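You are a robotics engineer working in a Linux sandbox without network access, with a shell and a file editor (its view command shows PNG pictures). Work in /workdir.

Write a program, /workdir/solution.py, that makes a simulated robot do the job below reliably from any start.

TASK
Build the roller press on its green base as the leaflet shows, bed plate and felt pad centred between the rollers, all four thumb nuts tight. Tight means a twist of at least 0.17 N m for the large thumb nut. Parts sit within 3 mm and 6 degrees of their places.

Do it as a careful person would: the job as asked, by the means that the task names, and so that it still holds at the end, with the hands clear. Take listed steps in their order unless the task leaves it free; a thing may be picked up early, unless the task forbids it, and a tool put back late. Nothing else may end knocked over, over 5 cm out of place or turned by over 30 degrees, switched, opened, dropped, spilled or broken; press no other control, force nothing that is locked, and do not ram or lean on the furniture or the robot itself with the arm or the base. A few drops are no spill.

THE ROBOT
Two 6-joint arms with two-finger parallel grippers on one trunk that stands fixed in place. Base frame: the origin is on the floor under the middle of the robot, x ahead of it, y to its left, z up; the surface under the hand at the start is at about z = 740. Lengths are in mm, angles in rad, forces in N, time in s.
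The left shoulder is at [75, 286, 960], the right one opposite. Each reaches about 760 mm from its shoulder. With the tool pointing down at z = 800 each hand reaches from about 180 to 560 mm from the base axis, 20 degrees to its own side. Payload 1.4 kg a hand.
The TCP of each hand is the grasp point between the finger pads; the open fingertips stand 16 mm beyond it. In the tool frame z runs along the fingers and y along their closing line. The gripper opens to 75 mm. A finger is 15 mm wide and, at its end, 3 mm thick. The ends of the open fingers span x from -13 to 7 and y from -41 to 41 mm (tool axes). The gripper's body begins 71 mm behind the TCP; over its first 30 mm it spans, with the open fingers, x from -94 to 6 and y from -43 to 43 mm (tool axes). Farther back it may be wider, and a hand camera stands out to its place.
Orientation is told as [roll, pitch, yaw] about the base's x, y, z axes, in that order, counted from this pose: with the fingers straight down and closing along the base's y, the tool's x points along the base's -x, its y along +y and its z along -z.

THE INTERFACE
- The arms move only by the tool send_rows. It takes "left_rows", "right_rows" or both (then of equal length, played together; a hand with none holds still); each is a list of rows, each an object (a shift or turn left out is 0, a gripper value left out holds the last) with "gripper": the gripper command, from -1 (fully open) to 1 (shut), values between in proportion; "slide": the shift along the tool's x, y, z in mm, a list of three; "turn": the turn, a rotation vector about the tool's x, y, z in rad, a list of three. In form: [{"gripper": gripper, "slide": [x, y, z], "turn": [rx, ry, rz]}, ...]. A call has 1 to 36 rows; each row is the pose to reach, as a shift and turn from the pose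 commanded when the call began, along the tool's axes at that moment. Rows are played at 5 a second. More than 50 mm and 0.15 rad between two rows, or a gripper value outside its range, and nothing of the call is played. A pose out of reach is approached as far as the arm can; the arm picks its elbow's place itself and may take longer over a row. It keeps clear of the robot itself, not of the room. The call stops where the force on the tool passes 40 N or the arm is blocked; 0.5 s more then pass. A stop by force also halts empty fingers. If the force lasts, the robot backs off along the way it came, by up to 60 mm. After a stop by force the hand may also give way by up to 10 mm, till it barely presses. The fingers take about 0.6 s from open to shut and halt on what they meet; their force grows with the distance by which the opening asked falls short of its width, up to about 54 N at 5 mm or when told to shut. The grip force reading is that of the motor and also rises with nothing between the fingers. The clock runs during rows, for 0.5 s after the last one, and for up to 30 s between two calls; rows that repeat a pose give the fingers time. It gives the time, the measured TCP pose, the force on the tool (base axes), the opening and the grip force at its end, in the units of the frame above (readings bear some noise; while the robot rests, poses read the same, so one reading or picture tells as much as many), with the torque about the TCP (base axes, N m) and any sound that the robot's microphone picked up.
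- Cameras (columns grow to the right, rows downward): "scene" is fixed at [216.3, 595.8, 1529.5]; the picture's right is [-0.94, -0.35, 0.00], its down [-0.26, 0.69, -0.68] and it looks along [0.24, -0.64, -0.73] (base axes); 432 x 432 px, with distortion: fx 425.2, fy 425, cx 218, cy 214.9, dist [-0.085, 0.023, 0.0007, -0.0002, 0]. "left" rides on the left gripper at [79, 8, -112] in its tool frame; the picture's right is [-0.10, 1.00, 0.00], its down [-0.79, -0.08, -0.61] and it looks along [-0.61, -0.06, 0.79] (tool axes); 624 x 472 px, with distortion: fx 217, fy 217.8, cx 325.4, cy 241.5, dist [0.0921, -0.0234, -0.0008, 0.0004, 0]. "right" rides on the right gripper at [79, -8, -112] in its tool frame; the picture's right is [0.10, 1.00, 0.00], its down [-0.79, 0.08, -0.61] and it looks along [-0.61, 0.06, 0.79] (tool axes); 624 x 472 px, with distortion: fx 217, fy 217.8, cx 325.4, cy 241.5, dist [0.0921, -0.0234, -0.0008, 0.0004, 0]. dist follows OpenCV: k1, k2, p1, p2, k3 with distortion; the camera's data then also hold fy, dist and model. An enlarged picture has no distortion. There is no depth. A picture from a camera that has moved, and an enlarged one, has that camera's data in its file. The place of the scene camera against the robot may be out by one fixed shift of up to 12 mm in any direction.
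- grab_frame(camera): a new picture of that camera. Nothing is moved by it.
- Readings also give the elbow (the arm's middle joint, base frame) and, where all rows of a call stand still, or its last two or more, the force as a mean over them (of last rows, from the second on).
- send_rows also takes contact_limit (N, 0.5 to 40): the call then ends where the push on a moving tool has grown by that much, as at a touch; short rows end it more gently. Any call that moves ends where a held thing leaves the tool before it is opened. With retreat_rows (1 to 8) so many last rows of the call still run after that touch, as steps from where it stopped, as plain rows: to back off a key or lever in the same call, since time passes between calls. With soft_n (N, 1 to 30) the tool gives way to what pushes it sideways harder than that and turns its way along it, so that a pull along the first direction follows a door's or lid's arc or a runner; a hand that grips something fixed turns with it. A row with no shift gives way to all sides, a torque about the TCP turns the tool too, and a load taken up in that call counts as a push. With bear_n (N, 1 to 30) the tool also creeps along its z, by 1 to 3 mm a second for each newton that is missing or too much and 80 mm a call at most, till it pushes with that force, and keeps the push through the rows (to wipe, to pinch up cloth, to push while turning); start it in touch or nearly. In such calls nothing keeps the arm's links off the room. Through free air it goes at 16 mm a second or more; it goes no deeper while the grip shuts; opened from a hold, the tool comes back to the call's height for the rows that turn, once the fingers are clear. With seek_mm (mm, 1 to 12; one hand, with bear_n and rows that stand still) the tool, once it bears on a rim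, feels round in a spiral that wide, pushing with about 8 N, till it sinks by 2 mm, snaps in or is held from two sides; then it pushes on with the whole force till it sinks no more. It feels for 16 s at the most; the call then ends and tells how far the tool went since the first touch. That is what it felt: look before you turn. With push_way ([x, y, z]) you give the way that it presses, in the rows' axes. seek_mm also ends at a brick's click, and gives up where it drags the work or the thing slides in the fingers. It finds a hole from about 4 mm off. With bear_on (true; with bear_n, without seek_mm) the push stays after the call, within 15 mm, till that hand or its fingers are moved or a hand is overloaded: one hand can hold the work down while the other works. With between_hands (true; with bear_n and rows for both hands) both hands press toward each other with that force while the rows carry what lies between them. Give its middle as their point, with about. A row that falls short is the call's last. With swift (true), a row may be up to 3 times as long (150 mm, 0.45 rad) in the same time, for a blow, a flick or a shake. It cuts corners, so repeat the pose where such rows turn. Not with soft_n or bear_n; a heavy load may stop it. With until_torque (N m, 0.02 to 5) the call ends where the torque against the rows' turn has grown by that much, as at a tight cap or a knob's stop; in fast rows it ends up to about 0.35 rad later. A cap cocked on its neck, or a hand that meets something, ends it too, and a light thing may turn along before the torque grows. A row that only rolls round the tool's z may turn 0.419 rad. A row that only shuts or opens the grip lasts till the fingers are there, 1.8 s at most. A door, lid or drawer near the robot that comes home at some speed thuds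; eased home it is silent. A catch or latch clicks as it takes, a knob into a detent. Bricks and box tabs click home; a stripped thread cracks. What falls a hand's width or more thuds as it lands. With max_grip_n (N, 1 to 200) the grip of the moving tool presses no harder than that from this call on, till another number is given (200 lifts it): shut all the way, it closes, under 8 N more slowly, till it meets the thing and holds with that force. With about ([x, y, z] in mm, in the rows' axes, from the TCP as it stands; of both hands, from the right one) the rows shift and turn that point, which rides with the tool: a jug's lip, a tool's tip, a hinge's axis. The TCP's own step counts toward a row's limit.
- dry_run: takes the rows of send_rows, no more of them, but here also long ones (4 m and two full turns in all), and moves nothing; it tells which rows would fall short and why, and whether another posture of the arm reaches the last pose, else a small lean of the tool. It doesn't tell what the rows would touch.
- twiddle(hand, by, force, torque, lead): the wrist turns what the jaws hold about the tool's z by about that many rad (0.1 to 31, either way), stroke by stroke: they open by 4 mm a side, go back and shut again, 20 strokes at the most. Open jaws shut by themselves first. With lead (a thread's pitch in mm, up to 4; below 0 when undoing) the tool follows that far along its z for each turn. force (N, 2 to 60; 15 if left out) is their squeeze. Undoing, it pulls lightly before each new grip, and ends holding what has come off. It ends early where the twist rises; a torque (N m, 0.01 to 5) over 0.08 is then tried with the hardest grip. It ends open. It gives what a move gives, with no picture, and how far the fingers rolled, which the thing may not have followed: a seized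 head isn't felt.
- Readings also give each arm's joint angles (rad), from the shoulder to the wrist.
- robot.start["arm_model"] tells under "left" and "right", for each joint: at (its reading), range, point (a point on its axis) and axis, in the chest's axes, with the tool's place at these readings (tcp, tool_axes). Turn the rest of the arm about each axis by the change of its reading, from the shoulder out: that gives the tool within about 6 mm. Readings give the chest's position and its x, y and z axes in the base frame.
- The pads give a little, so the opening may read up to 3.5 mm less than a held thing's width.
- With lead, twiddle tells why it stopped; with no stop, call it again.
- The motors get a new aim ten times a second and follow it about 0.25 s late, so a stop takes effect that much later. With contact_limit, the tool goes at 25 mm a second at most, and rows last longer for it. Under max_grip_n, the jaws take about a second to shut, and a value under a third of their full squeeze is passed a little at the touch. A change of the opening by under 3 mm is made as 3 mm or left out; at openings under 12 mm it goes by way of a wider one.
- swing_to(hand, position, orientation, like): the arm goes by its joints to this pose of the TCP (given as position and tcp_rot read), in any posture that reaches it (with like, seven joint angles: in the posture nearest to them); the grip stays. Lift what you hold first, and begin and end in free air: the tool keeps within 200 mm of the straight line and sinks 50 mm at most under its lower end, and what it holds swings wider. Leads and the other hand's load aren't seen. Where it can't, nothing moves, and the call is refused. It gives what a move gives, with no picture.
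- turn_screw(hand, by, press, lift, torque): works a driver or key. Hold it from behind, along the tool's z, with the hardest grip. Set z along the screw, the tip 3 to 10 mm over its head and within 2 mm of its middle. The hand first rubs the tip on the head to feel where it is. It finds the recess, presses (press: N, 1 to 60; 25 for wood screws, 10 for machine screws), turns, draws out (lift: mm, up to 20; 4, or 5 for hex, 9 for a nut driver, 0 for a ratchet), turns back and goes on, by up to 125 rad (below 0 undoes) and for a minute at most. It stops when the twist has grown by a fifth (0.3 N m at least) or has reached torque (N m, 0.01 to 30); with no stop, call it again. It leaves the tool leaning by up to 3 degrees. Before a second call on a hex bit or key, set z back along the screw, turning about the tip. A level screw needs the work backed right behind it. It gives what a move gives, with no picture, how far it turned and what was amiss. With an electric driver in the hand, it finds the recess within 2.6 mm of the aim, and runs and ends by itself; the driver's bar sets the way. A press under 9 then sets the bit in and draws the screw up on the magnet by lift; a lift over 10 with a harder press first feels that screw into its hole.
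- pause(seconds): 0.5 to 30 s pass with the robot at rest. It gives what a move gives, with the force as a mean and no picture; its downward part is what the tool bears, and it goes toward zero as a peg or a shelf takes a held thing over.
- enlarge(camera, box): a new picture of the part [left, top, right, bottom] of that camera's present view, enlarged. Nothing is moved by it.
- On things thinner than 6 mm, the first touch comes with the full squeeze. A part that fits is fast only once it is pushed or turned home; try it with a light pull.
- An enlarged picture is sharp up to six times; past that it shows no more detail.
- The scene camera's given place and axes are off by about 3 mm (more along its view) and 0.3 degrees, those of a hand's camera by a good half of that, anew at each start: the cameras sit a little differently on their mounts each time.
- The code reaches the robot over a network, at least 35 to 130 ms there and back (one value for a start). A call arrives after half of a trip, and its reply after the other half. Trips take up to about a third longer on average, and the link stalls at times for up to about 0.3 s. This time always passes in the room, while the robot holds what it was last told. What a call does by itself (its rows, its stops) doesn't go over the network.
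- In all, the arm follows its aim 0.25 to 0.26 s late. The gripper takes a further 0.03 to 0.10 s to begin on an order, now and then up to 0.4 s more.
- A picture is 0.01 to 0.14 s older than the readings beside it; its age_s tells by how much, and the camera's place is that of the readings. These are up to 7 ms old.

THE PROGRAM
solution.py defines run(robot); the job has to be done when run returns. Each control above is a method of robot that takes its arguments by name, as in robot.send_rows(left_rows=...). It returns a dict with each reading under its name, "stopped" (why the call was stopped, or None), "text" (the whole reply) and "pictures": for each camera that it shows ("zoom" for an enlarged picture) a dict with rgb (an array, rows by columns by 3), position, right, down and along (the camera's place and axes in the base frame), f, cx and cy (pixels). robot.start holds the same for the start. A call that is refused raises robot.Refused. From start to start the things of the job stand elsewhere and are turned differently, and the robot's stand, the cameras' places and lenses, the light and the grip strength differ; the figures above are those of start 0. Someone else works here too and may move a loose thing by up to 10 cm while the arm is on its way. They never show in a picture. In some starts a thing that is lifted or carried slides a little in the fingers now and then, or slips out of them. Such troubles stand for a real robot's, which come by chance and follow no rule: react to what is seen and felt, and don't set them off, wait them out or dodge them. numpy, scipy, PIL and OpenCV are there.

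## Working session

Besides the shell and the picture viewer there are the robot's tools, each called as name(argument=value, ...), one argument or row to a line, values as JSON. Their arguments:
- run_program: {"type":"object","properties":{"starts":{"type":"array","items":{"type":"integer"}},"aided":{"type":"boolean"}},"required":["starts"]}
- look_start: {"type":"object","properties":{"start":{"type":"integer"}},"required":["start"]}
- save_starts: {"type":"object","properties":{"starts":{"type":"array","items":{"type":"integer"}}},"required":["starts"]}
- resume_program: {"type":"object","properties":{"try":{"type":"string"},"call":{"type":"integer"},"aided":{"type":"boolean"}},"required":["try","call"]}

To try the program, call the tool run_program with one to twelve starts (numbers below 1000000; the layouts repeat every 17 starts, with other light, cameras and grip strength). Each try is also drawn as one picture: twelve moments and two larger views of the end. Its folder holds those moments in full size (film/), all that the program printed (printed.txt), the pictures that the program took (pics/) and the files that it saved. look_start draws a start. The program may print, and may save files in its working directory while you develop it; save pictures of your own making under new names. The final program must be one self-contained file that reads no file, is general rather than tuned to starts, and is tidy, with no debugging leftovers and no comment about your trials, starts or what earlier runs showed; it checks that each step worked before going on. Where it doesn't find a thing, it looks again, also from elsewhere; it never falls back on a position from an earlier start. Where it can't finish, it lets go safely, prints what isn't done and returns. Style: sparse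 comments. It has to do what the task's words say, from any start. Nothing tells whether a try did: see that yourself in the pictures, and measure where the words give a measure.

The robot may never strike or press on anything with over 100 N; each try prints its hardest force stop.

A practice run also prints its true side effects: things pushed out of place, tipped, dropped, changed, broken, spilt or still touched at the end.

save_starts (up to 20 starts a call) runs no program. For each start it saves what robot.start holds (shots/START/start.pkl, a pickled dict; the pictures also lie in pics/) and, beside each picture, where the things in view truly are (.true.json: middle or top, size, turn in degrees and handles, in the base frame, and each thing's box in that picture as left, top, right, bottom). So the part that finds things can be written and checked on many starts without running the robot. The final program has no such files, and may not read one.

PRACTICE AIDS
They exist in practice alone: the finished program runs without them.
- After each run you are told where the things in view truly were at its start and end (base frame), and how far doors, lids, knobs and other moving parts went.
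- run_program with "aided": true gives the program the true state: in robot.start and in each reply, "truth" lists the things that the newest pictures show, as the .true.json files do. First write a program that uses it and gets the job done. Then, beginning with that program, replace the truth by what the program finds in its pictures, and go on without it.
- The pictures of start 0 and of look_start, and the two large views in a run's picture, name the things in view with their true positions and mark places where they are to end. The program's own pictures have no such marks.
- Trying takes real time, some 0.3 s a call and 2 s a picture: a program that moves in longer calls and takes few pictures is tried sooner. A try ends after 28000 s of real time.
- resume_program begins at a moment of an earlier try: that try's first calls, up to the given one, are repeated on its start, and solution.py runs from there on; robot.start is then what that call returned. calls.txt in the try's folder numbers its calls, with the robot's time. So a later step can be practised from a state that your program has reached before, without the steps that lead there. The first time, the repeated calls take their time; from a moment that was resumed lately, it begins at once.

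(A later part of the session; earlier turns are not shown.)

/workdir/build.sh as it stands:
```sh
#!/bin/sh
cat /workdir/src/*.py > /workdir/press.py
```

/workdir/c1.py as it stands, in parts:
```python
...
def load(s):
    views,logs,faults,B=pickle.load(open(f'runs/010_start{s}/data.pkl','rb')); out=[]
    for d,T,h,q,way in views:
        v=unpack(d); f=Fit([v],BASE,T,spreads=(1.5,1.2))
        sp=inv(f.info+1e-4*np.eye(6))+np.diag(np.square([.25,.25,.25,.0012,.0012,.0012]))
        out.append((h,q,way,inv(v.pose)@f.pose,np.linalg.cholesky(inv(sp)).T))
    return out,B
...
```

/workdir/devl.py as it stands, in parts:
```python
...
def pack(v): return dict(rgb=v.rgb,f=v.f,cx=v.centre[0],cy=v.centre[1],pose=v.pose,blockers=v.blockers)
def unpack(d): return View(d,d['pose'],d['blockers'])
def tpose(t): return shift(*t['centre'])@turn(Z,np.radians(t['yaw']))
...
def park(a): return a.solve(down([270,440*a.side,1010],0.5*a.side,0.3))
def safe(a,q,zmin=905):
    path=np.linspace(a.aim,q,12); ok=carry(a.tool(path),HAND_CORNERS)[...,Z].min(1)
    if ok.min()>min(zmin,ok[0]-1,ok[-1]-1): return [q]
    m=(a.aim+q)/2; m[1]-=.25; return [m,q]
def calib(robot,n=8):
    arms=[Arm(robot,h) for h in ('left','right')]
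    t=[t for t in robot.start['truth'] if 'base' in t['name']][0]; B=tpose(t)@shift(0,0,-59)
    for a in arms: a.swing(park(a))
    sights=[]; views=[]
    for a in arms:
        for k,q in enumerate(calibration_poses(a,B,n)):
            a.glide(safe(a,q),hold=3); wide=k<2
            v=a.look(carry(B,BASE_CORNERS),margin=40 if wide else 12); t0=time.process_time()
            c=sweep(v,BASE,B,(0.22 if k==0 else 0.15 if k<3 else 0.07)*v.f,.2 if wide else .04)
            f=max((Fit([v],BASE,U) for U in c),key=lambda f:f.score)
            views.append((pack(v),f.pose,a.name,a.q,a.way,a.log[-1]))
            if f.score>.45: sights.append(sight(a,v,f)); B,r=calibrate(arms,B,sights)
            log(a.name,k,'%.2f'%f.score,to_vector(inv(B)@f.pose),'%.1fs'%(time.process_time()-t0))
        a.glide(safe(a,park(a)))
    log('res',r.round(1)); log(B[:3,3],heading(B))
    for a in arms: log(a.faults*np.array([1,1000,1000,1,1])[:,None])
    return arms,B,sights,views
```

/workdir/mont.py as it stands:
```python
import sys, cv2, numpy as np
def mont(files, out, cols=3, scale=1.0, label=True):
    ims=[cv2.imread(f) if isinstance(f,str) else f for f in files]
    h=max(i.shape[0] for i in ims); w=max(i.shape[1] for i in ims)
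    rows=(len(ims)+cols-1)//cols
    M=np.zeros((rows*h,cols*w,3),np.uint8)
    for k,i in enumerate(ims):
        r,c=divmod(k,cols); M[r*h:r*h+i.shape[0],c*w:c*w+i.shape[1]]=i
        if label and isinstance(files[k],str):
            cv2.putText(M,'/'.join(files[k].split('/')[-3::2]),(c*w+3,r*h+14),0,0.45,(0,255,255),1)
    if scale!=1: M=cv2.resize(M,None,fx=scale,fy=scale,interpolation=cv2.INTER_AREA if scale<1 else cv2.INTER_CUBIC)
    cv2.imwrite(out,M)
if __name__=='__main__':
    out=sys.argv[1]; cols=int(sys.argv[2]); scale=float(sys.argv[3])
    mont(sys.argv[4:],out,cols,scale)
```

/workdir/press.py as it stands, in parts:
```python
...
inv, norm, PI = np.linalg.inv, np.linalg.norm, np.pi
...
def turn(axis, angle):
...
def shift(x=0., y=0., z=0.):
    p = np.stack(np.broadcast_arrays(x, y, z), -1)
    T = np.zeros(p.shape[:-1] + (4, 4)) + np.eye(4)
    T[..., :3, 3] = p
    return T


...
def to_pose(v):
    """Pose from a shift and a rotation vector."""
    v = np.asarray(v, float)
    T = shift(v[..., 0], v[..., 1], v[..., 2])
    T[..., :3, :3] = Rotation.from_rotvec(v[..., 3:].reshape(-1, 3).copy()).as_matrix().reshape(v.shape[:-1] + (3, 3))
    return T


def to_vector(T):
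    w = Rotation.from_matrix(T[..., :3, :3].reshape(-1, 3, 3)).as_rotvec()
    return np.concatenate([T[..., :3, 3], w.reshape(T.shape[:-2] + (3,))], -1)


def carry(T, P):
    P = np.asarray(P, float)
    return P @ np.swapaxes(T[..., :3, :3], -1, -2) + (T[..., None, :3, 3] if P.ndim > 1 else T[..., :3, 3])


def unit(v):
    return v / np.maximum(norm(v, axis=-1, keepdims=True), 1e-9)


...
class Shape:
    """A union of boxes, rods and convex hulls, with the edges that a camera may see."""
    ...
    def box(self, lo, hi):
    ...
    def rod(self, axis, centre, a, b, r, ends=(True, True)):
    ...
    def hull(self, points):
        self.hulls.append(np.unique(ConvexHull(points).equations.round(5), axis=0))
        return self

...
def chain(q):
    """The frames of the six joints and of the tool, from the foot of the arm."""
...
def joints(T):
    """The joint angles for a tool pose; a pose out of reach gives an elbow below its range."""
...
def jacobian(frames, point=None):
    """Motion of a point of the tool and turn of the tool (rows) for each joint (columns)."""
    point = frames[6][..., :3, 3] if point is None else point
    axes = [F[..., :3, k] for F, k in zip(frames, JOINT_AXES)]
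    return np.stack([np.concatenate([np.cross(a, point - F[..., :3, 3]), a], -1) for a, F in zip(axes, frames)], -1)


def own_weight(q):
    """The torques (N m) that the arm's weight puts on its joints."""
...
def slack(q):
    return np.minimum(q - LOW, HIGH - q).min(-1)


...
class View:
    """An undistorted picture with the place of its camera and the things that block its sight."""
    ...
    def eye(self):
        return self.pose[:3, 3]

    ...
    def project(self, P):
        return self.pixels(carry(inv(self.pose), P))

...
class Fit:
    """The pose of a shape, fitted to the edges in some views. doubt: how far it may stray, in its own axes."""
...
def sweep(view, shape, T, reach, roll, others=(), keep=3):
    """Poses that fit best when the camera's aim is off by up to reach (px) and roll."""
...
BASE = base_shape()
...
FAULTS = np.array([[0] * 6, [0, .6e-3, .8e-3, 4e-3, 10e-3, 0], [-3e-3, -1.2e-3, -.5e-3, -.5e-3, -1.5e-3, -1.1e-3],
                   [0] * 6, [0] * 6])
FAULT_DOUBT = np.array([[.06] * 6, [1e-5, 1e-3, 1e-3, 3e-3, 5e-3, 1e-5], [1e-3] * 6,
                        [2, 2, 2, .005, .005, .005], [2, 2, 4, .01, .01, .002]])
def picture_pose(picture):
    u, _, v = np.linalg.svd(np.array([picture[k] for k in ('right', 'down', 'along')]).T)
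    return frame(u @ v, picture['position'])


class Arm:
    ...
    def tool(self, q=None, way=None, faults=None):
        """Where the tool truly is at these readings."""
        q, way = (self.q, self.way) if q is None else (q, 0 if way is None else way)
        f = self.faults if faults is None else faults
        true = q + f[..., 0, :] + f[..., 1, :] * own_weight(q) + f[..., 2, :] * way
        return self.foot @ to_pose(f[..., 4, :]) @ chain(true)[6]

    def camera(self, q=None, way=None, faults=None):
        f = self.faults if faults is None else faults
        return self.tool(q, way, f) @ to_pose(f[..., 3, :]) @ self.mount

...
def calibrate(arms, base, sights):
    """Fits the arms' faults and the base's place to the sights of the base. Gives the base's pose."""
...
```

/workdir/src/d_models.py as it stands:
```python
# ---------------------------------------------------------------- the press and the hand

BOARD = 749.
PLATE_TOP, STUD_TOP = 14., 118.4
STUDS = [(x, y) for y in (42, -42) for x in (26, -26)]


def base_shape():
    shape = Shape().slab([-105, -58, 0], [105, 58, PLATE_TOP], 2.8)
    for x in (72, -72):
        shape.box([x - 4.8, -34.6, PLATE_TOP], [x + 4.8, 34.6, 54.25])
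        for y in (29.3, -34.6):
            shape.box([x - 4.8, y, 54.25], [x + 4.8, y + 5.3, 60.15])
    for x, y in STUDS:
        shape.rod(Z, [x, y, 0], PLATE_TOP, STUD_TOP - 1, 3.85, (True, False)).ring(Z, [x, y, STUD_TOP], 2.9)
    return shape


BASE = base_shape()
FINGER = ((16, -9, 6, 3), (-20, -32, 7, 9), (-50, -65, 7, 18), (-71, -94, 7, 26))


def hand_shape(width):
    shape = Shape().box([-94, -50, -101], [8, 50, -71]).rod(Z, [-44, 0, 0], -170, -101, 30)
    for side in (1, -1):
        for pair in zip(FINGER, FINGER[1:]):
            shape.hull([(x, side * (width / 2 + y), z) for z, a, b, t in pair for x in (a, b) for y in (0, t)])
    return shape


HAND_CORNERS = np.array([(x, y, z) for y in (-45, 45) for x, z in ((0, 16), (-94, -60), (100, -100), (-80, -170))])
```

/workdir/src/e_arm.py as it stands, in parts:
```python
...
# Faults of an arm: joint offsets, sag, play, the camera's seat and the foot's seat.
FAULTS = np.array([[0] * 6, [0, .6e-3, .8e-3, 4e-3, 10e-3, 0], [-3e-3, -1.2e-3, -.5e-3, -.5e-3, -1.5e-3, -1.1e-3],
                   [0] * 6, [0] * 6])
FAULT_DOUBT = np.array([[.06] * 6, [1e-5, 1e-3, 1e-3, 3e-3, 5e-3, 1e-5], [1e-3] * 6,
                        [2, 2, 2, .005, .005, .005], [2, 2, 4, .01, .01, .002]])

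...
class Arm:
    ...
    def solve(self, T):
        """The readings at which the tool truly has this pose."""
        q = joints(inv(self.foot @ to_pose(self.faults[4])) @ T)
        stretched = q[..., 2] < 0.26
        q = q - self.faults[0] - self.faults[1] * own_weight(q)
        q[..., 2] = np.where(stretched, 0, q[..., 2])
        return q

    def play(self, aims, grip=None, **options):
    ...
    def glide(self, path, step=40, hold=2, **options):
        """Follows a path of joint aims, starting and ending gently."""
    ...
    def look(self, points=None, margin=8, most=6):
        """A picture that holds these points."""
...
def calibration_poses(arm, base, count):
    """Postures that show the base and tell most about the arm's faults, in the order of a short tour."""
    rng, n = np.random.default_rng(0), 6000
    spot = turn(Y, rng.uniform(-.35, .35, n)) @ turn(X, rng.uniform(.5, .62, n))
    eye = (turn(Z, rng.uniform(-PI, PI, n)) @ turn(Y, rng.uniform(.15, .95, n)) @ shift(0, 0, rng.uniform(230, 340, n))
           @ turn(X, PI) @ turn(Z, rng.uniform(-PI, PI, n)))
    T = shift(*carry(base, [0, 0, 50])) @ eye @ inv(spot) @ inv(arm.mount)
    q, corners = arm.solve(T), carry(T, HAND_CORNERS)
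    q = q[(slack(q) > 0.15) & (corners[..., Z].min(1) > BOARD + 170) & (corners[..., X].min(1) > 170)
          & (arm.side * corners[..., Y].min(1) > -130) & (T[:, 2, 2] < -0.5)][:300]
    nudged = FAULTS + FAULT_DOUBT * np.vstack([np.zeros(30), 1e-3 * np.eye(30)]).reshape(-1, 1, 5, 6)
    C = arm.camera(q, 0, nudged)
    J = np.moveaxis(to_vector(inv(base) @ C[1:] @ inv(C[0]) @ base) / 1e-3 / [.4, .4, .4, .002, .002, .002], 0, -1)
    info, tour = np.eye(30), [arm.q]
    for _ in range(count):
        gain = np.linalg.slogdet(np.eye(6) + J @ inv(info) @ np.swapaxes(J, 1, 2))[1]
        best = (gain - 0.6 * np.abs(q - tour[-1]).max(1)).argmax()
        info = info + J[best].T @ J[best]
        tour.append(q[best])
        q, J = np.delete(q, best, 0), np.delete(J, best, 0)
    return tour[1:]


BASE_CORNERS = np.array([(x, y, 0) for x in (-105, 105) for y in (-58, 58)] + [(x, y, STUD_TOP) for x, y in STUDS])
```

```bash
cd /workdir; cat > c4.py <<'E'
from devl import *
from scipy.optimize import least_squares
views,logs,faults,B=pickle.load(open('runs/011_start6/data.pkl','rb')); obs=[]
for d,T,h,q,way,l in views:
    v=unpack(d); f=Fit([v],BASE,T,spreads=(1.5,1.2))
    sp=inv(f.info+1e-4*np.eye(6))+np.diag(np.square([.25,.25,.25,.0012,.0012,.0012]))
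    sd=1 if h=='left' else -1; a=np.array(l['j'])[[0,1,3,4,5,6]]; j=np.array([-sd*a[0],a[1],a[2],a[3],sd*(PI/2-a[4]),-sd*a[5]])
    obs.append((h,q,way,inv(v.pose)@f.pose,np.linalg.cholesky(inv(sp)).T,j,l['aim'],f.score,np.array(l['chest'])))
pickle.dump(obs,open('tmp/obs6.pkl','wb'))
for o in obs[36::2]: print(o[1].round(2),((o[5]-o[1])*1000).round(0),((o[6]-o[1])*1000).round(0),'%.2f'%o[7],o[8])
E
python3 c4.py; tail -18 runs/011_start6/log.txt
```

```text
[ 0.75  0.5   1.38  0.55 -0.09  0.04] [ 1. -0.  1.  0. -0.  2.] [  5.  21. -21. -11.  -6.  11.] 0.55 [ -0.1   0.1 960. ]
[ 0.6   0.07  2.13  0.16 -0.7  -1.63] [-1. -1.  1. -2. -2.  2.] [ -9. -22.  16. -17. -17.   9.] 0.86 [ -0.1   0.1 960. ]
[1.03 0.24 1.76 0.46 0.51 1.68] [-0. -0. -2.  0. -3.  2.] [  6. -19.  11. -15.  12.  10.] 0.81 [ -0.1   0.1 960. ]
[1.17 1.   0.57 1.13 0.78 0.86] [ 1.  3. -3.  1.  0.  3.] [  6.  28. -25.   2. -12.  -8.] 0.78 [ -0.1   0.1 960. ]
[ 0.4   0.89  0.69  1.11 -0.58  1.18] [ 2.  4. -7.  5. -0. -0.] [ -9.  33. -33.   0. -19. -10.] 0.88 [ -0.1   0.1 960. ]
[ 1.13  0.23  1.86  0.18  0.48 -0.33] [ 2. -1.  2. -1. -0.  1.] [  8. -27.  17. -17.  15. -10.] 0.81 [ -0.1   0.1 960. ]
[ 1.05  0.06  2.07  0.12  0.03 -1.3 ] [-0. -1.  2. -3. -0.  1.] [  8. -22. -16.  10.  13.  -9.] 0.85 [ -0.1   0.1 960. ]
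[ 0.56  0.54  1.23  1.08 -0.75 -1.16] [ 1. -2.  3. -1. -1.  2.] [ -8.  23. -21.  10. -19.  12.] 0.86 [ -0.1   0.1 960. ]
[ 0.82  0.78  0.6   1.21 -0.15 -1.  ] [ 1. -5. 10. -6. -1.  1.] [ 6. 15.  0. -0. 12. 13.] 0.85 [ -0.1   0.1 960. ]
[ 1.03  0.53  1.17  1.32  0.05 -1.69] [ 0. -1.  4. -3. -1.  1.] [ -4. -27.  18.  -1.  -9.  -4.] 0.90 [ -0.1   0.1 960. ]
[ 1.11  0.82  0.84  1.08  0.14 -1.54] [ 1. -3.  5. -5. -1.  1.] [ -7.  25. -22.  -8. -12.  11.] 0.86 [ -0.1   0.1 960. ]
[ 0.92  0.66  0.93  1.37 -0.23 -1.41] [ 0. -5.  6. -5. -1.  1.] [ -8. -37.  22.  -0. -12.  12.] 0.88 [ -0.1   0.1 960. ]
[ 0.48  0.52  1.33  0.74 -0.74 -1.18] [-1. -2.  4. -2. -0.  2.] [ -3. -34.  25. -22. -19.  14.] 0.79 [ -0.1   0.1 960. ]
[ 0.89  0.18  1.88  0.43 -0.32 -0.74] [-0. -1.  2. -1. -2.  1.] [  7. -24.  16. -16.  10.  12.] 0.81 [ -0.1   0.1 960. ]
[ 0.7   0.24  1.75  0.46 -0.41 -0.73] [-1. -3.  4. -2.  0.  2.] [ -7.  14. -16.   9. -10.  11.] 0.83 [ -0.1   0.1 960. ]
[ 0.62  0.26  1.68  0.61 -0.52 -0.82] [ 1. -3.  2. -0. -1.  2.] [ -4. -21. -17.  13. -11.   8.] 0.79 [ -0.1   0.1 960. ]
[ 0.81  0.22  1.71  0.49 -0.41 -0.37] [-0. -2.  2. -1. -1.  2.] [  4. -21.  15. -16.   8.   8.] 0.85 [ -0.1   0.1 960. ]
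[ 0.86  0.26  1.81  0.31 -0.23 -0.18] [ 2. -1.  2. -1. -0.  2.] [  4.  11. -10. -18.   8.   7.] 0.71 [ -0.1   0.1 960. ]
right 31 0.84 [-0.532 -0.326 -0.208 -0.002 -0.001 -0.   ] 0.3s
right 32 0.85 [-0.639 -1.    -0.215 -0.002 -0.     0.002] 0.3s
right 33 0.83 [-0.411 -0.649 -0.011 -0.002 -0.001  0.002] 0.2s
right 34 0.71 [-0.567 -0.392  0.234 -0.002 -0.001  0.002] 0.2s
right 35 0.81 [-0.491 -0.929  0.009 -0.003  0.     0.002] 0.3s
res [ 3.1  3.8  3.   3.3  4.7  2.4  4.   3.4  1.4  3.3 12.8  4.   3.9  1.7  2.3  4.1  5.3  3.2  7.4  1.9  2.4  2.8  8.2  3.3  1.9  6.6  3.3  2.5  6.9  2.9  4.4  2.6  1.3  2.   0.7  3.4 11.7  3.8  2.6
 25.8  4.   5.7  4.7  2.  31.3 30.   1.7  0.5  1.8  2.2  1.6  2.7 14.7  5.2  3.6  3.7  3.2  2.5  2.9  3.9  2.8  3.8  2.1  1.4  1.7  1.6  2.3  2.1  2.5  1.2  2.1  3.7]
[436.805 137.119 749.   ] -1.5741124732305414
[[ 0.015 -0.002 -0.     0.079  0.046 -0.032]
 [ 0.     1.147 -0.529  8.04  13.183 -0.   ]
 [-3.282 -1.486 -0.396 -0.497 -1.116 -0.559]
 [ 0.821 -1.716  0.757  0.003  0.002  0.   ]
 [ 0.01  -0.161 -5.78   0.011 -0.013  0.   ]]
[[-0.01  -0.015  0.004  0.08  -0.021 -0.01 ]
 [ 0.     1.728 -0.517  7.436 10.812  0.   ]
 [-3.25  -1.962 -0.577 -0.397 -1.481 -1.193]
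 [-1.755  0.188 -3.217  0.001 -0.002 -0.   ]
 [-0.012  0.159 -9.391  0.002 -0.014 -0.   ]]
```

```bash
cd /workdir; cat > c5.py <<'E'
from devl import *
from scipy.optimize import least_squares
obs=pickle.load(open('tmp/obs6.pkl','rb')); B=shift(455,140,749)@turn(Z,-PI/2)
class R: start=pickle.load(open(f'shots/6/start.pkl','rb'))
for h in ('right','left'):
    a=Arm(R,h); q,way,seen,W=(np.array(c) for c in zip(*[o[1:5] for o in obs if o[0]==h]))
    D=FAULT_DOUBT.copy(); D[4]=[50,50,50,.1,.1,.1]; D[0,0]=1e-6; use=q[:,2]>1.15
    def res(z):
        f=FAULTS+D*z.reshape(5,6); e=to_vector(inv(a.camera(q,way,f)@seen)@B)
        return np.r_[(W@e[...,None])[use].ravel(),z]
    z=least_squares(res,np.zeros(30),method='lm').x; f=FAULTS+D*z.reshape(5,6)
    print(h,f[0],f[1]*1e3,f[2]*1e3,'\n   ',f[3],f[4])
    Tt=B@inv(seen)@inv(a.mount)@inv(to_pose(f[3])); Tm=a.tool(q,way,f)
    for i in np.argsort(q[:,2])[:22 if h=='right' else 12]:
        P=turn(Z,-q[i,0])[:3,:3]; print(q[i].round(2),(P@(Tt[i,:3,3]-Tm[i,:3,3])).round(1),(P@to_vector(Tt[i]@inv(Tm[i]))[3:]*1000).round(0))
E
python3 c5.py
```

```text
right [ 0.    -0.    -0.002  0.068 -0.022 -0.012] [ 0.     0.939  1.786  2.069 12.362  0.   ] [-3.328 -1.606 -0.351 -0.315 -0.974 -1.051] 
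    [-1.977  0.844 -2.876  0.002 -0.001 -0.   ] [18.646  0.877 -4.423  0.002 -0.012 -0.008]
[1.17 1.   0.57 1.13 0.78 0.86] [-1.  -1.   0.2] [ 1. -0.  2.]
[ 1.04  0.94  0.59  1.11  0.13 -1.07] [-1.5  1.  -0.6] [2. 2. 0.]
[ 0.58  0.88  0.6   1.17 -0.36  0.89] [-8.2  4.7 -1.8] [-0.  5.  0.]
[ 0.82  0.78  0.6   1.21 -0.15 -1.  ] [-3.4  3.6 -0.4] [-1.  6.  2.]
[ 0.4   0.89  0.69  1.11 -0.58  1.18] [-8.4  4.  -0.7] [-1.  5.  1.]
[ 1.04  0.81  0.74  1.32  0.02 -1.55] [ 0.2 -0.4  0.3] [-2.  3. -0.]
[ 1.16  0.77  0.8   1.35  0.24 -1.73] [ 0.4 -0.3  0.1] [-1.  1.  0.]
[ 0.69  0.71  0.81  1.14 -0.51 -1.28] [-1.6  1.8  0.6] [-6.  3.  0.]
[ 0.32  0.93  0.83  1.08 -0.75  1.3 ] [-7.1  3.1  0.3] [-2.  2. -0.]
[ 1.11  0.82  0.84  1.08  0.14 -1.54] [ 0.2 -0.2  0.1] [-2.  0. -1.]
[ 0.92  0.66  0.93  1.37 -0.23 -1.41] [-0.   0.3  0.3] [-4.  3. -0.]
[1.14 0.66 0.97 1.19 0.78 1.02] [ 0.2 -0.9  0.5] [1. 0. 1.]
[ 1.16  0.58  1.09  1.18  0.24 -1.75] [ 0.6 -0.1 -0.1] [-0.  1.  0.]
[ 0.44  0.65  1.09  1.33 -0.32  1.61] [-1.3  0.8  0. ] [-3. -4. -1.]
[ 0.56  0.64  1.15  1.07 -0.76 -1.31] [-0.7  0.2 -0.3] [ 1. -1. -1.]
[ 1.03  0.53  1.17  1.32  0.05 -1.69] [0.8 0.4 0.6] [-2.  2.  0.]
[ 0.56  0.54  1.23  1.08 -0.75 -1.16] [-0.5  0.3 -0.1] [ 0. -1.  0.]
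[ 0.48  0.52  1.33  0.74 -0.74 -1.18] [-0.6 -0.3 -0.3] [ 1. -1. -1.]
[ 0.75  0.5   1.38  0.55 -0.09  0.04] [ 8.3 -0.4  3.4] [ 2. 38.  3.]
[ 0.59  0.37  1.45  1.04 -0.73 -1.34] [0.3 1.1 1.1] [-5.  2.  1.]
[ 0.57  0.51  1.48  0.54 -0.71 -0.99] [-0.4 -0.3 -0.6] [ 2. -1. -0.]
[ 0.69  0.45  1.49  0.61 -0.52 -0.64] [-0.5 -0.4  0.1] [-1. -1.  0.]
left [-0.    -0.003  0.007  0.076  0.047 -0.031] [ 0.     1.174 -0.872  8.058 13.711 -0.   ] [-2.938 -1.341 -0.357 -0.524 -0.631 -0.583] 
    [ 0.652 -1.808  0.442  0.003  0.003  0.   ] [18.152  1.084 -5.219  0.011 -0.013  0.019]
[ 0.02  0.76  0.87  1.33  0.49 -0.67] [-3.3 -0.6 -0.1] [-0.  2. -1.]
[-0.25  0.71  0.87  1.32  0.08  0.04] [-1.9 -0.4  0.1] [2. 2. 0.]
[-0.37  0.71  0.95  1.33 -0.15 -0.81] [-1.1  2.   0.4] [-2. -1.  4.]
[-0.26  0.56  0.96  1.32  0.12  0.25] [-0.9  0.6 -0.5] [ 2. -1.  2.]
[-0.54  0.64  1.06  1.16 -0.09 -0.23] [-0.9 -0.4 -0. ] [ 0. -3. -0.]
[-0.24  0.64  1.07  1.2   0.48  0.13] [-1.  -0.3 -0. ] [ 2.  0. -0.]
[-0.94  0.65  1.14  1.28 -0.79 -0.79] [-0.1 -0.1  0.7] [-0. -1. -2.]
[-0.46  0.49  1.15  1.15  0.01 -0.53] [-1.4 -0.  -0.5] [ 4. -3.  1.]
[-0.32  0.41  1.17  1.3  -0.09 -1.19] [-0.1  0.2  0.3] [ 1.  0. -0.]
[-0.2   0.45  1.23  1.32 -0.15 -0.96] [-0.1 -0.1  0.1] [-2.  1. -0.]
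[-0.42  0.36  1.29  1.35  0.16  1.79] [-0.4 -0.3 -0.1] [ 2. -1. -1.]
[ 0.2   0.62  1.31  1.31  0.47 -1.17] [-0.6 -0.5 -0.8] [ 1. -3.  0.]
```

```bash
cd /workdir; cat >> c5.py <<'E'
    print()
    Tr=a.foot@chain(q)[6]; e=Tt[:,:3,3]-Tm[:,:3,3]; qt=joints(inv(a.foot)@Tt)
    for i in np.argsort(e[:,0])[:9].tolist()+np.argsort(-Tr[:,0,3])[:6].tolist():
        print('e',e[i].round(1),'tcp',Tr[i,:3,3].round(0),'wrist',carry(Tr[i],[-44,0,-166]).round(0),'a3 read %.2f true %.2f'%(q[i,2],qt[i,2]),'dist %.0f'%norm(Tr[i,:3,3]-a.foot[:3,3]))
E
python3 c5.py | grep -v '^\[' 
```

```text
right [ 0.    -0.    -0.002  0.068 -0.022 -0.012] [ 0.     0.939  1.786  2.069 12.362  0.   ] [-3.328 -1.606 -0.351 -0.315 -0.974 -1.051] 
    [-1.977  0.844 -2.876  0.002 -0.001 -0.   ] [18.646  0.877 -4.423  0.002 -0.012 -0.008]

e [-9.4 -0.5 -1.8] tcp [ 463.   72. 1007.] wrist [ 475.  -27. 1146.] a3 read 0.60 true 0.46 dist 551
e [-9.3  0.4 -0.7] tcp [ 508.   25. 1007.] wrist [ 523. -105. 1119.] a3 read 0.69 true 0.55 dist 555
e [-7.7  0.7  0.3] tcp [511.   1. 966.] wrist [ 540. -141. 1058.] a3 read 0.83 true 0.70 dist 542
e [-5.  -0.1 -0.4] tcp [ 438.   89. 1031.] wrist [ 382.   48. 1189.] a3 read 0.60 true 0.39 dist 547
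e [-2.4  0.4  0.6] tcp [ 445.   72. 1016.] wrist [ 422.   -4. 1168.] a3 read 0.81 true 0.64 dist 538
e [-1.6 -0.8 -0.6] tcp [400. 163. 974.] wrist [ 317.  142. 1123.] a3 read 0.59 true 0.42 dist 574
e [-1.5  0.2  0. ] tcp [425. -23. 972.] wrist [ 454. -114. 1115.] a3 read 1.09 true 0.98 dist 458
e [-0.7 -0.2 -0.3] tcp [422.  26. 956.] wrist [ 442.  -60. 1103.] a3 read 1.15 true 1.04 dist 487
e [-0.6  0.  -0.1] tcp [399.  13. 977.] wrist [ 423.  -71. 1125.] a3 read 1.23 true 1.14 dist 462
e [-7.7  0.7  0.3] tcp [511.   1. 966.] wrist [ 540. -141. 1058.] a3 read 0.83 true 0.70 dist 542
e [-9.3  0.4 -0.7] tcp [ 508.   25. 1007.] wrist [ 523. -105. 1119.] a3 read 0.69 true 0.55 dist 555
e [-0.3 -0.6 -0.3] tcp [472.   6. 979.] wrist [ 453.  -97. 1116.] a3 read 1.33 true 1.23 dist 514
e [-9.4 -0.5 -1.8] tcp [ 463.   72. 1007.] wrist [ 475.  -27. 1146.] a3 read 0.60 true 0.46 dist 551
e [-2.4  0.4  0.6] tcp [ 445.   72. 1016.] wrist [ 422.   -4. 1168.] a3 read 0.81 true 0.64 dist 538
e [-0.2 -0.5 -0.6] tcp [440.  42. 946.] wrist [ 428.  -61. 1083.] a3 read 1.48 true 1.40 dist 511
left [-0.    -0.003  0.007  0.076  0.047 -0.031] [ 0.     1.174 -0.872  8.058 13.711 -0.   ] [-2.938 -1.341 -0.357 -0.524 -0.631 -0.583] 
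    [ 0.652 -1.808  0.442  0.003  0.003  0.   ] [18.152  1.084 -5.219  0.011 -0.013  0.019]

e [-3.3 -0.7 -0.1] tcp [516. 207. 987.] wrist [ 523.  310. 1125.] a3 read 0.87 true 0.71 dist 467
e [-1.9  0.1  0.1] tcp [496. 176. 976.] wrist [ 501.  186. 1147.] a3 read 0.87 true 0.71 dist 454
e [-1.2  0.6 -0.5] tcp [442.  82. 997.] wrist [ 434.  113. 1166.] a3 read 1.15 true 1.08 dist 441
e [-1.   0.1 -0. ] tcp [453.  71. 955.] wrist [ 446.   69. 1126.] a3 read 1.06 true 0.97 dist 455
e [-1. -0. -0.] tcp [468. 125. 967.] wrist [ 493.  192. 1123.] a3 read 1.07 true 0.94 dist 444
e [-0.7  0.8 -0.5] tcp [ 476.  182. 1013.] wrist [ 471.  193. 1184.] a3 read 0.96 true 0.84 dist 436
e [-0.7  0.3 -0.2] tcp [427. 252. 981.] wrist [ 427.  368. 1108.] a3 read 1.51 true 1.44 dist 371
e [-0.5 -0.6 -0.8] tcp [462. 269. 946.] wrist [ 468.  384. 1074.] a3 read 1.31 true 1.21 dist 404
e [-0.4 -0.1 -0.1] tcp [ 436.  149. 1004.] wrist [ 401.  148. 1172.] a3 read 1.29 true 1.22 dist 408
e [-3.3 -0.7 -0.1] tcp [516. 207. 987.] wrist [ 523.  310. 1125.] a3 read 0.87 true 0.71 dist 467
e [-1.9  0.1  0.1] tcp [496. 176. 976.] wrist [ 501.  186. 1147.] a3 read 0.87 true 0.71 dist 454
e [-0.   0.7  0.4] tcp [486. 218. 950.] wrist [ 476.  245. 1119.] a3 read 1.34 true 1.24 dist 434
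e [-0.7  0.8 -0.5] tcp [ 476.  182. 1013.] wrist [ 471.  193. 1184.] a3 read 0.96 true 0.84 dist 436
e [-0.3  2.3  0.4] tcp [474. 130. 952.] wrist [ 482.  134. 1123.] a3 read 0.95 true 0.81 dist 448
e [-1. -0. -0.] tcp [468. 125. 967.] wrist [ 493.  192. 1123.] a3 read 1.07 true 0.94 dist 444
```

```bash
cd /workdir; cat > c6.py <<'E'
from devl import *
import glob
L=[]
for p in ['runs/011_start6','runs/010_start0','runs/010_start7','runs/010_start13']:
    logs=pickle.load(open(p+'/data.pkl','rb'))[1]
    for k,lg in enumerate(logs):
        q=np.array([l['q'] for l in lg]); aim=np.array([l['aim'] for l in lg]); w=np.array([np.r_[np.array(l['f'])*1e-3,l['t']] for l in lg])
        tau=(np.swapaxes(jacobian(chain(q)),1,2)@w[...,None])[...,0]; lag=aim-q; dq=np.diff(q,axis=0); g=own_weight(q)
        s=f'{p[5:]} {k} kp'
        for j in range(6):
            c=np.linalg.lstsq(np.c_[lag[1:,j]],-tau[1:,j],rcond=None)[0]; s+=' %.1f(%.1f)'%(c[0],1000*np.std(-tau[1:,j]/c[0]-lag[1:,j]))
        print(s)
        s='     lag+/-'
        for j in range(6):
            ok=(np.abs(dq[:,j])>.08)&(np.sign(dq[:,j])==np.sign(lag[1:,j]))
            s+=' | %.0f(%.0f) %.0f(%.0f)'%tuple(1000*x for sg in (1,-1) for x in (lag[1:,j][ok&(dq[:,j]*sg>0)].mean(),lag[1:,j][ok&(dq[:,j]*sg>0)].std()))
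        print(s)
E
python3 c6.py 2>/dev/null
```

```text
011_start6 0 kp 40.0(12.9) -19.3(21.4) 85.0(7.2) -61.5(12.9) 1.0(142.5) 2.5(57.8)
     lag+/- | 5(3) -5(1) | 17(6) -20(6) | 13(5) -17(6) | 9(3) -12(6) | 16(3) -14(4) | 10(4) -8(3)
011_start6 1 kp 63.8(9.6) -20.1(25.4) 82.4(8.1) -28.3(43.1) -2.3(71.4) 7.8(28.7)
     lag+/- | 7(2) -7(2) | 25(5) -25(5) | 14(3) -20(9) | 11(5) -13(6) | 13(4) -14(4) | 9(2) -9(4)
010_start0 0 kp 73.0(7.7) -13.9(21.3) 65.4(8.2) -27.7(26.0) -0.5(259.9) 0.6(274.5)
     lag+/- | 8(2) -3(1) | 22(1) -19(2) | 17(2) -21(6) | 12(7) -15(8) | 13(3) -10(3) | 11(2) -7(2)
010_start0 1 kp 90.6(5.8) -17.7(18.3) 79.0(11.0) -9.0(123.7) -8.0(16.5) -2.1(87.9)
     lag+/- | 2(1) -6(2) | 20(3) -19(4) | 11(5) -17(4) | 14(5) -21(3) | 13(2) -12(2) | 9(1) -10(2)
010_start7 0 kp 36.8(19.7) -26.2(8.5) 93.8(6.2) -38.9(24.1) -0.3(210.2) -0.0(19202.2)
     lag+/- | 8(5) -3(2) | 19(6) -12(6) | 7(4) -18(6) | 10(4) -11(2) | 14(2) -14(4) | 11(5) -8(3)
010_start7 1 kp 78.2(6.8) -19.3(20.6) 92.3(9.1) -23.2(53.0) 9.8(36.2) 9.3(18.1)
     lag+/- | 4(3) -15(22) | 22(4) -23(5) | 10(6) -14(8) | 11(5) -16(8) | 52(63) -15(5) | 7(1) -10(3)
010_start13 0 kp 39.6(17.3) -18.7(14.3) 94.9(4.9) -31.2(29.1) -0.8(177.1) 3.1(54.9)
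     lag+/- | 7(1) -6(2) | 16(2) -17(3) | 14(3) -13(2) | 4(2) -13(6) | 16(2) -13(3) | 14(1) -11(2)
010_start13 1 kp 0.5(999.1) -6.4(85.8) 65.7(10.4) 20.8(53.6) 0.7(217.7) -1.3(136.5)
     lag+/- | 4(2) -4(1) | 17(3) -22(7) | 14(3) -6(8) | 10(0) -17(1) | 14(3) -13(2) | 13(3) -12(1)
```

```bash
cd /workdir; cat > g1.py <<'E'
from devl import *
from mont import mont
obs=pickle.load(open('tmp/obs6.pkl','rb'))
class R: start=pickle.load(open(f'shots/6/start.pkl','rb'))
press.FAULT_DOUBT[4]=[2,2,10,.012,.02,.002]
arms=[Arm(R,h) for h in ('left','right')]
S=[(arms[o[0]=='right'],)+o[1:5] for o in obs if o[1][2]>1.15 and o[7]>.6]
B,r=calibrate(arms,shift(455,140,749)@turn(Z,-PI/2),S); L,Rr=arms
st,data=pickle.load(open('runs/007_start6/data.pkl','rb'))
def views(d):
    ql=joints(inv(L.foot)@picture_pose(d['l'])@inv(L.mount)); qr=joints(inv(Rr.foot)@picture_pose(d['r'])@inv(Rr.mount))
    Tl=L.tool(ql)@to_pose(L.faults[3])*0+L.tool(ql)
    return View(d['r'],inv(Tl)@Rr.camera(qr)),View(d['l'],inv(Tl)@L.camera(ql))
def ortho(v,o,u,w,ur,wr,sc=4):
    U,W=np.meshgrid(np.arange(ur[0],ur[1],1/sc),np.arange(wr[0],wr[1],1/sc)); P=np.array(o)+U[...,None]*np.array(u)+W[...,None]*np.array(w)
    uv=v.project(P.reshape(-1,3)).reshape(U.shape+(2,)).astype(np.float32)
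    im=cv2.remap(v.rgb[...,::-1].copy(),uv,None,cv2.INTER_CUBIC); im=(255*(im/255.)**0.55).astype(np.uint8)
    for a in range(int(np.ceil(ur[0]/10))*10,ur[1],10):
        x=int((a-ur[0])*sc); im[::3,x]=(0,255,255) if a%50 else (0,0,255)
        if a%20==0: cv2.putText(im,str(a),(x+1,10),0,.35,(0,255,0))
    for a in range(int(np.ceil(wr[0]/10))*10,wr[1],10):
        y=int((a-wr[0])*sc); im[y,::3]=(0,255,255) if a%50 else (0,0,255)
        if a%20==0: cv2.putText(im,str(a),(1,y-1),0,.35,(0,255,0))
    return im
if __name__=='__main__':
    V=[views(d) for d in data]
    for k,(a,b) in enumerate(V): print(k,data[k]['g'],a.eye.round(0))
    ims=[ortho(V[0][0],[0,np.sign(V[0][0].eye[1])*37.5,0],[1,0,0],[0,0,1],(-110,30),(-110,30),5),ortho(V[8][0],[0,np.sign(V[8][0].eye[1])*7,0],[1,0,0],[0,0,1],(-110,30),(-110,30),5)]
    mont(ims,'tmp/a.png',2)
E
python3 g1.py
```

```text
0 75 [ -49. -361.  -18.]
1 75 [-288. -227.  -22.]
2 75 [-368.   35.  -48.]
3 75 [-255.  268.  -44.]
4 75 [ 226. -287.  -25.]
5 75 [ -66. -363.    4.]
6 75 [-279.   47.  238.]
7 14 [-367.   46.  -26.]
8 14 [ -47. -364.  -20.]
```

View /workdir/tmp/a.png

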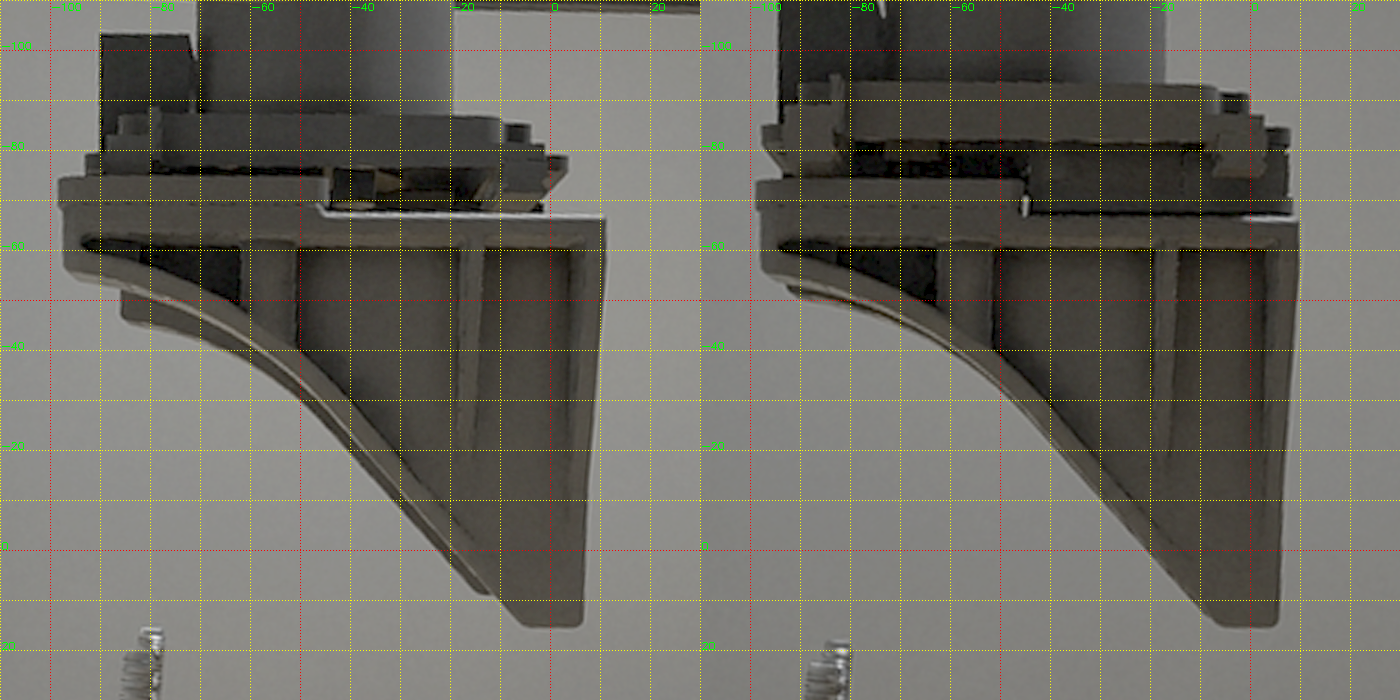

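```bash
cd /workdir; cat > g2.py <<'E'
from g1 import *
V=[views(d) for d in data]
ims=[ortho(V[8][1],[6.5,0,0],[0,1,0],[0,0,1],(-60,60),(-100,30),5),ortho(V[2][0],[-45,0,0],[0,1,0],[0,0,1],(-70,50),(-100,30),5),ortho(V[7][0],[-45,0,0],[0,1,0],[0,0,1],(-60,60),(-100,30),5)]
mont(ims,'tmp/a.png',3)
ims=[ortho(V[k][0],[0,0,0],[1,0,0],[0,0,1],(-120,120),(-200,30),3) for k in (4,3)]
mont(ims,'tmp/b.png',2)
E
python3 g2.py
```

```text
(no output)
```

View /workdir/tmp/a.png

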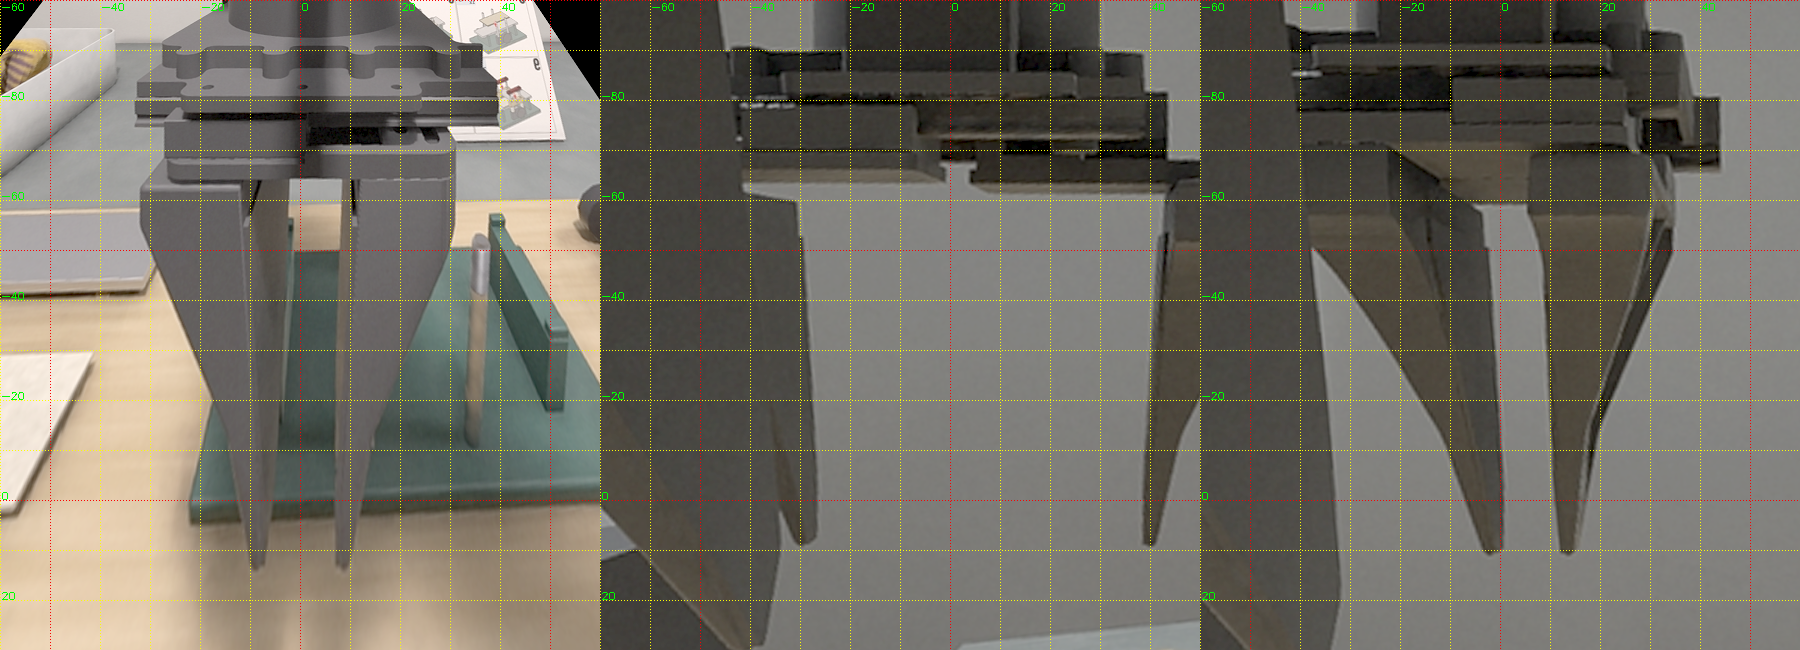

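View /workdir/tmp/b.png

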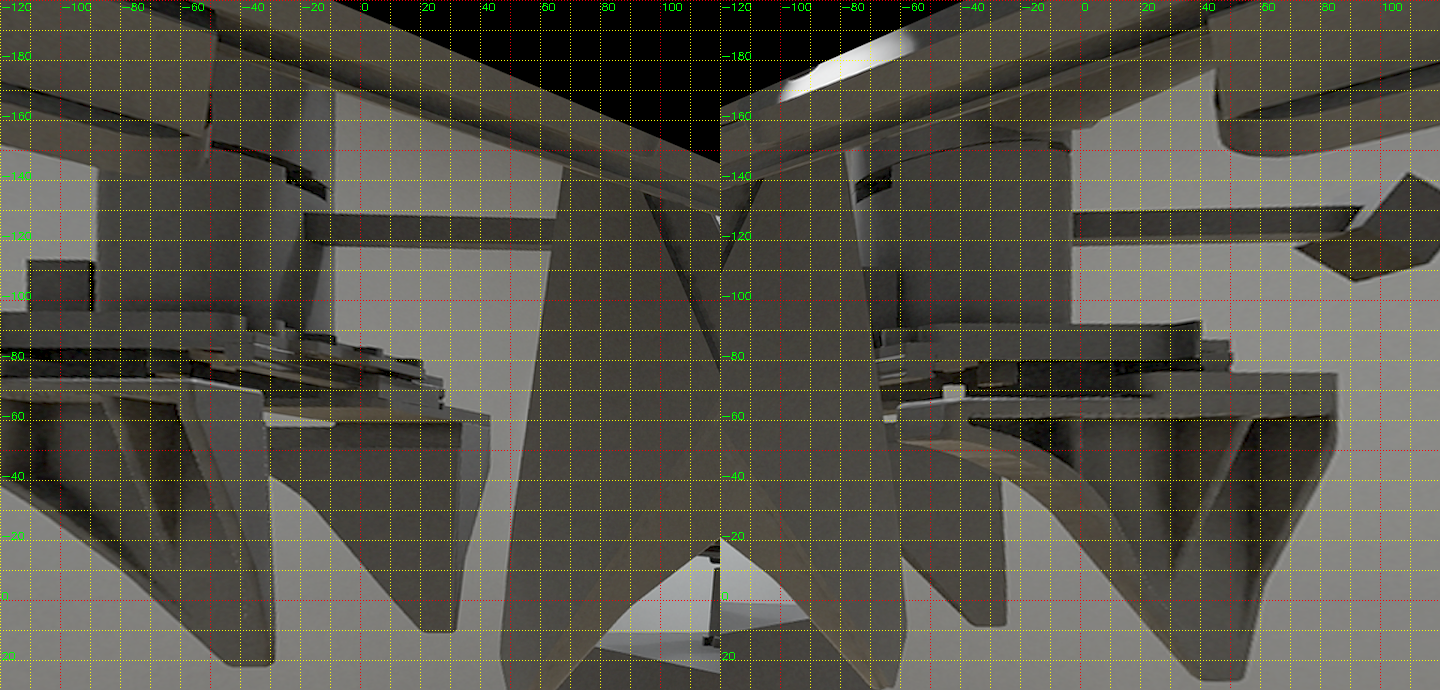

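```bash
cd /workdir; python3 - <<'E'
s=open('src/e_arm.py').read()
s=s.replace("[0] * 6, [0] * 6])","[0] * 6, [0, 0, 0, 0, -.013, 0]])").replace("[2, 2, 4, .01, .01, .002]","[1, 1, 10, .008, .008, .002]").replace("4e-3, 10e-3, 0]","5e-3, 11e-3, 0]")
s=s.replace("(T[:, 2, 2] < -0.5)][:300]","(T[:, 2, 2] < -0.5) & (q[:, 2] > 1.15)][:300]").replace("default_rng(0), 6000","default_rng(0), 12000")
open('src/e_arm.py','w').write(s)
s=open('src/d_models.py').read()
i=s.index('FINGER ='); j=s.index('HAND_CORNERS')
s=s[:i]+'''# Cuts through a finger: z, x from and to, inner and outer face beyond half the opening.
FINGER = np.array([(15.5, -7, 6.3, 0, 2.8), (-12, -31, 6.6, 1.8, 7.5), (-38, -55, 7, 3.4, 18), (-55, -94, 7, 4.5, 24.5),
                   (-66, -94, 7, 4.5, 24.5)])


def hand_shape(width):
    shape = Shape().box([-94, -43, -92], [6, 43, -65]).rod(Z, [-44, 0, 0], -170, -92, 29)
    for side in (1, -1):
        for pair in zip(FINGER, FINGER[1:]):
            shape.hull([(x, side * (width / 2 + y), z) for z, a, b, c, d in pair for x in (a, b) for y in (c, d)])
    return shape


'''+s[j:]
open('src/d_models.py','w').write(s)
s=open('devl.py').read()
s=s.replace("c=sweep(v,BASE,B,","c=sweep(v,BASE,B,").replace(",.2 if wide else .04)",",.2 if wide else .04,keep=6 if wide else 3)").replace("f.score>.45","f.score>.62")
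s+='''
def viewposes(a,P,dist=(170,240),slant=(0,.9),zmin=885,n=8000,seed=1):
    rng=np.random.default_rng(seed)
    spot=turn(Y,rng.uniform(-.3,.3,n))@turn(X,rng.uniform(.25,.6,n))
    eye=turn(Z,rng.uniform(-PI,PI,n))@turn(Y,rng.uniform(*slant,n))@shift(0,0,rng.uniform(*dist,n))@turn(X,PI)@turn(Z,rng.uniform(-PI,PI,n))
    T=shift(*P)@eye@inv(spot)@inv(a.mount); q,c=a.solve(T),carry(T,HAND_CORNERS)
    ok=(slack(q)>.12)&(c[...,Z].min(1)>zmin)&(c[...,X].min(1)>160)&(T[:,2,2]<-.4)&(q[:,2]>1.0)
    return q[ok],unit(eye[ok,:3,3])
def truthmap(robot,B):
    t=[t for t in robot.start['truth'] if 'base' in t['name']][0]; return B@inv(tpose(t)@shift(0,0,-59))
def cube(P,r): return np.array(P)+r*np.array(list(itertools.product((1,-1),repeat=3)))
'''
open('devl.py','w').write(s)
E
./build.sh; cat > solution.py <<'E'
import sys; sys.path.insert(0,'/workdir')
from devl import *
def run(robot):
    arms,B,sights,views=calib(robot,9); M=truthmap(robot,B); out=[]; done=set()
    for a in arms:
        for t in robot.start['truth']:
            T=M@tpose(t)
            if 'base' in t['name'] or t['name'] in done or (T[1,3]>30)!=(a.side>0) or t['tilt']>5: continue
            done.add(t['name']); q,e=viewposes(a,T[:3,3]); used=[]
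            for k in range(min(4,len(q))):
                sc=e[:,2] if not used else -np.max(e@np.array(used).T,1)
                i=(sc-.03*np.abs(q-a.q).max(1)).argmax(); used.append(e[i]); a.glide(safe(a,q[i],880),hold=3)
                h=np.array(t['size'])/2+4; v=a.look(carry(T,cube([0,0,0],1)*h),margin=5); out.append((t['name'],T,pack(v)))
        q,e=viewposes(a,carry(B,[0,0,70]),(130,200),(.5,1.2)); used=[]
        for k in range(min(4,len(q))):
            sc=-e[:,2] if not used else -np.max(e@np.array(used).T,1)
            i=sc.argmax(); used.append(e[i]); a.glide(safe(a,q[i],880),hold=3)
            out.append(('base',B,pack(a.look(carry(B,BASE_CORNERS)))))
            out.append(('stud',B,pack(a.look(cube(carry(B,[26,-42,105]),15)))))
        for w in (75,40,14):
            a.play([a.aim]*4,grip=w); out.append(('hand',(a.tool(),a.width),pack(a.look(cube([0,0,0],1)*[15,w/2+8,20]@a.tool()[:3,:3].T+a.tool()[:3,3]))))
        a.glide(safe(a,park(a)),grip=75)
    pickle.dump((out,B,[a.faults for a in arms]),open('data.pkl','wb'))
E
```

```text
(no output)
```

run_program(
  starts=[8],
  aided=true,
)

```text
start 8: the program ran to its end; ended at 152 s after 83 calls; force stops 0; side effects: none; picture: runs/012_start8/film.png
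truly, at the start (base frame, mm): green press base middle [455.0, 40.0, 808.0], turned -90.0 degrees; black saddle middle [230.0, 185.0, 761.0], turned 47.0 degrees; brass saddle middle [269.0, 322.0, 759.0], turned 58.0 degrees; red bar middle [295.0, -140.0, 754.0], turned -90.0 degrees; black saddle middle [434.0, 428.0, 765.0], turned 69.0 degrees; brass saddle middle [347.0, 330.0, 759.0], turned -90.0 degrees; red bar middle [585.0, -124.0, 745.0], turned 90.0 degrees; drive roller middle [470.0, 226.0, 773.0], turned -90.0 degrees; press bed plate middle [520.0, -225.0, 761.0], turned -90.0 degrees; hard felt pad middle [428.0, -200.0, 759.0], turned -90.0 degrees; plain steel roller middle [470.0, 319.0, 773.0], turned -90.0 degrees; white spacer middle [431.0, -328.0, 761.0], turned -172.0 degrees; white spacer middle [397.0, -341.0, 761.0], turned -10.0 degrees; white spacer middle [376.0, -258.0, 761.0], turned -87.0 degrees; white spacer middle [345.0, -239.0, 761.0], turned -45.0 degrees; large thumb nut middle [305.0, 127.0, 756.0], turned -90.0 degrees
truly, at the end (base frame, mm): green press base middle [455.0, 40.0, 808.0], turned -90.0 degrees; black saddle middle [230.0, 185.0, 761.0], turned 47.0 degrees; brass saddle middle [269.0, 322.0, 759.0], turned 58.0 degrees; red bar middle [295.0, -140.0, 754.0], turned -90.0 degrees; black saddle middle [434.0, 428.0, 765.0], turned 69.0 degrees; brass saddle middle [347.0, 330.0, 759.0], turned -90.0 degrees; red bar middle [585.0, -124.0, 745.0], turned 90.0 degrees; drive roller middle [470.0, 226.0, 773.0], turned -90.0 degrees; press bed plate middle [520.0, -225.0, 761.0], turned -90.0 degrees; hard felt pad middle [428.0, -200.0, 759.0], turned -90.0 degrees; plain steel roller middle [470.0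, 319.0, 773.0], turned -90.0 degrees; white spacer middle [431.0, -328.0, 761.0], turned -172.0 degrees; white spacer middle [397.0, -341.0, 761.0], turned -10.0 degrees; white spacer middle [376.0, -258.0, 761.0], turned -87.0 degrees; white spacer middle [345.0, -239.0, 761.0], turned -45.0 degrees; large thumb nut middle [305.0, 127.0, 756.0], turned -90.0 degrees
```

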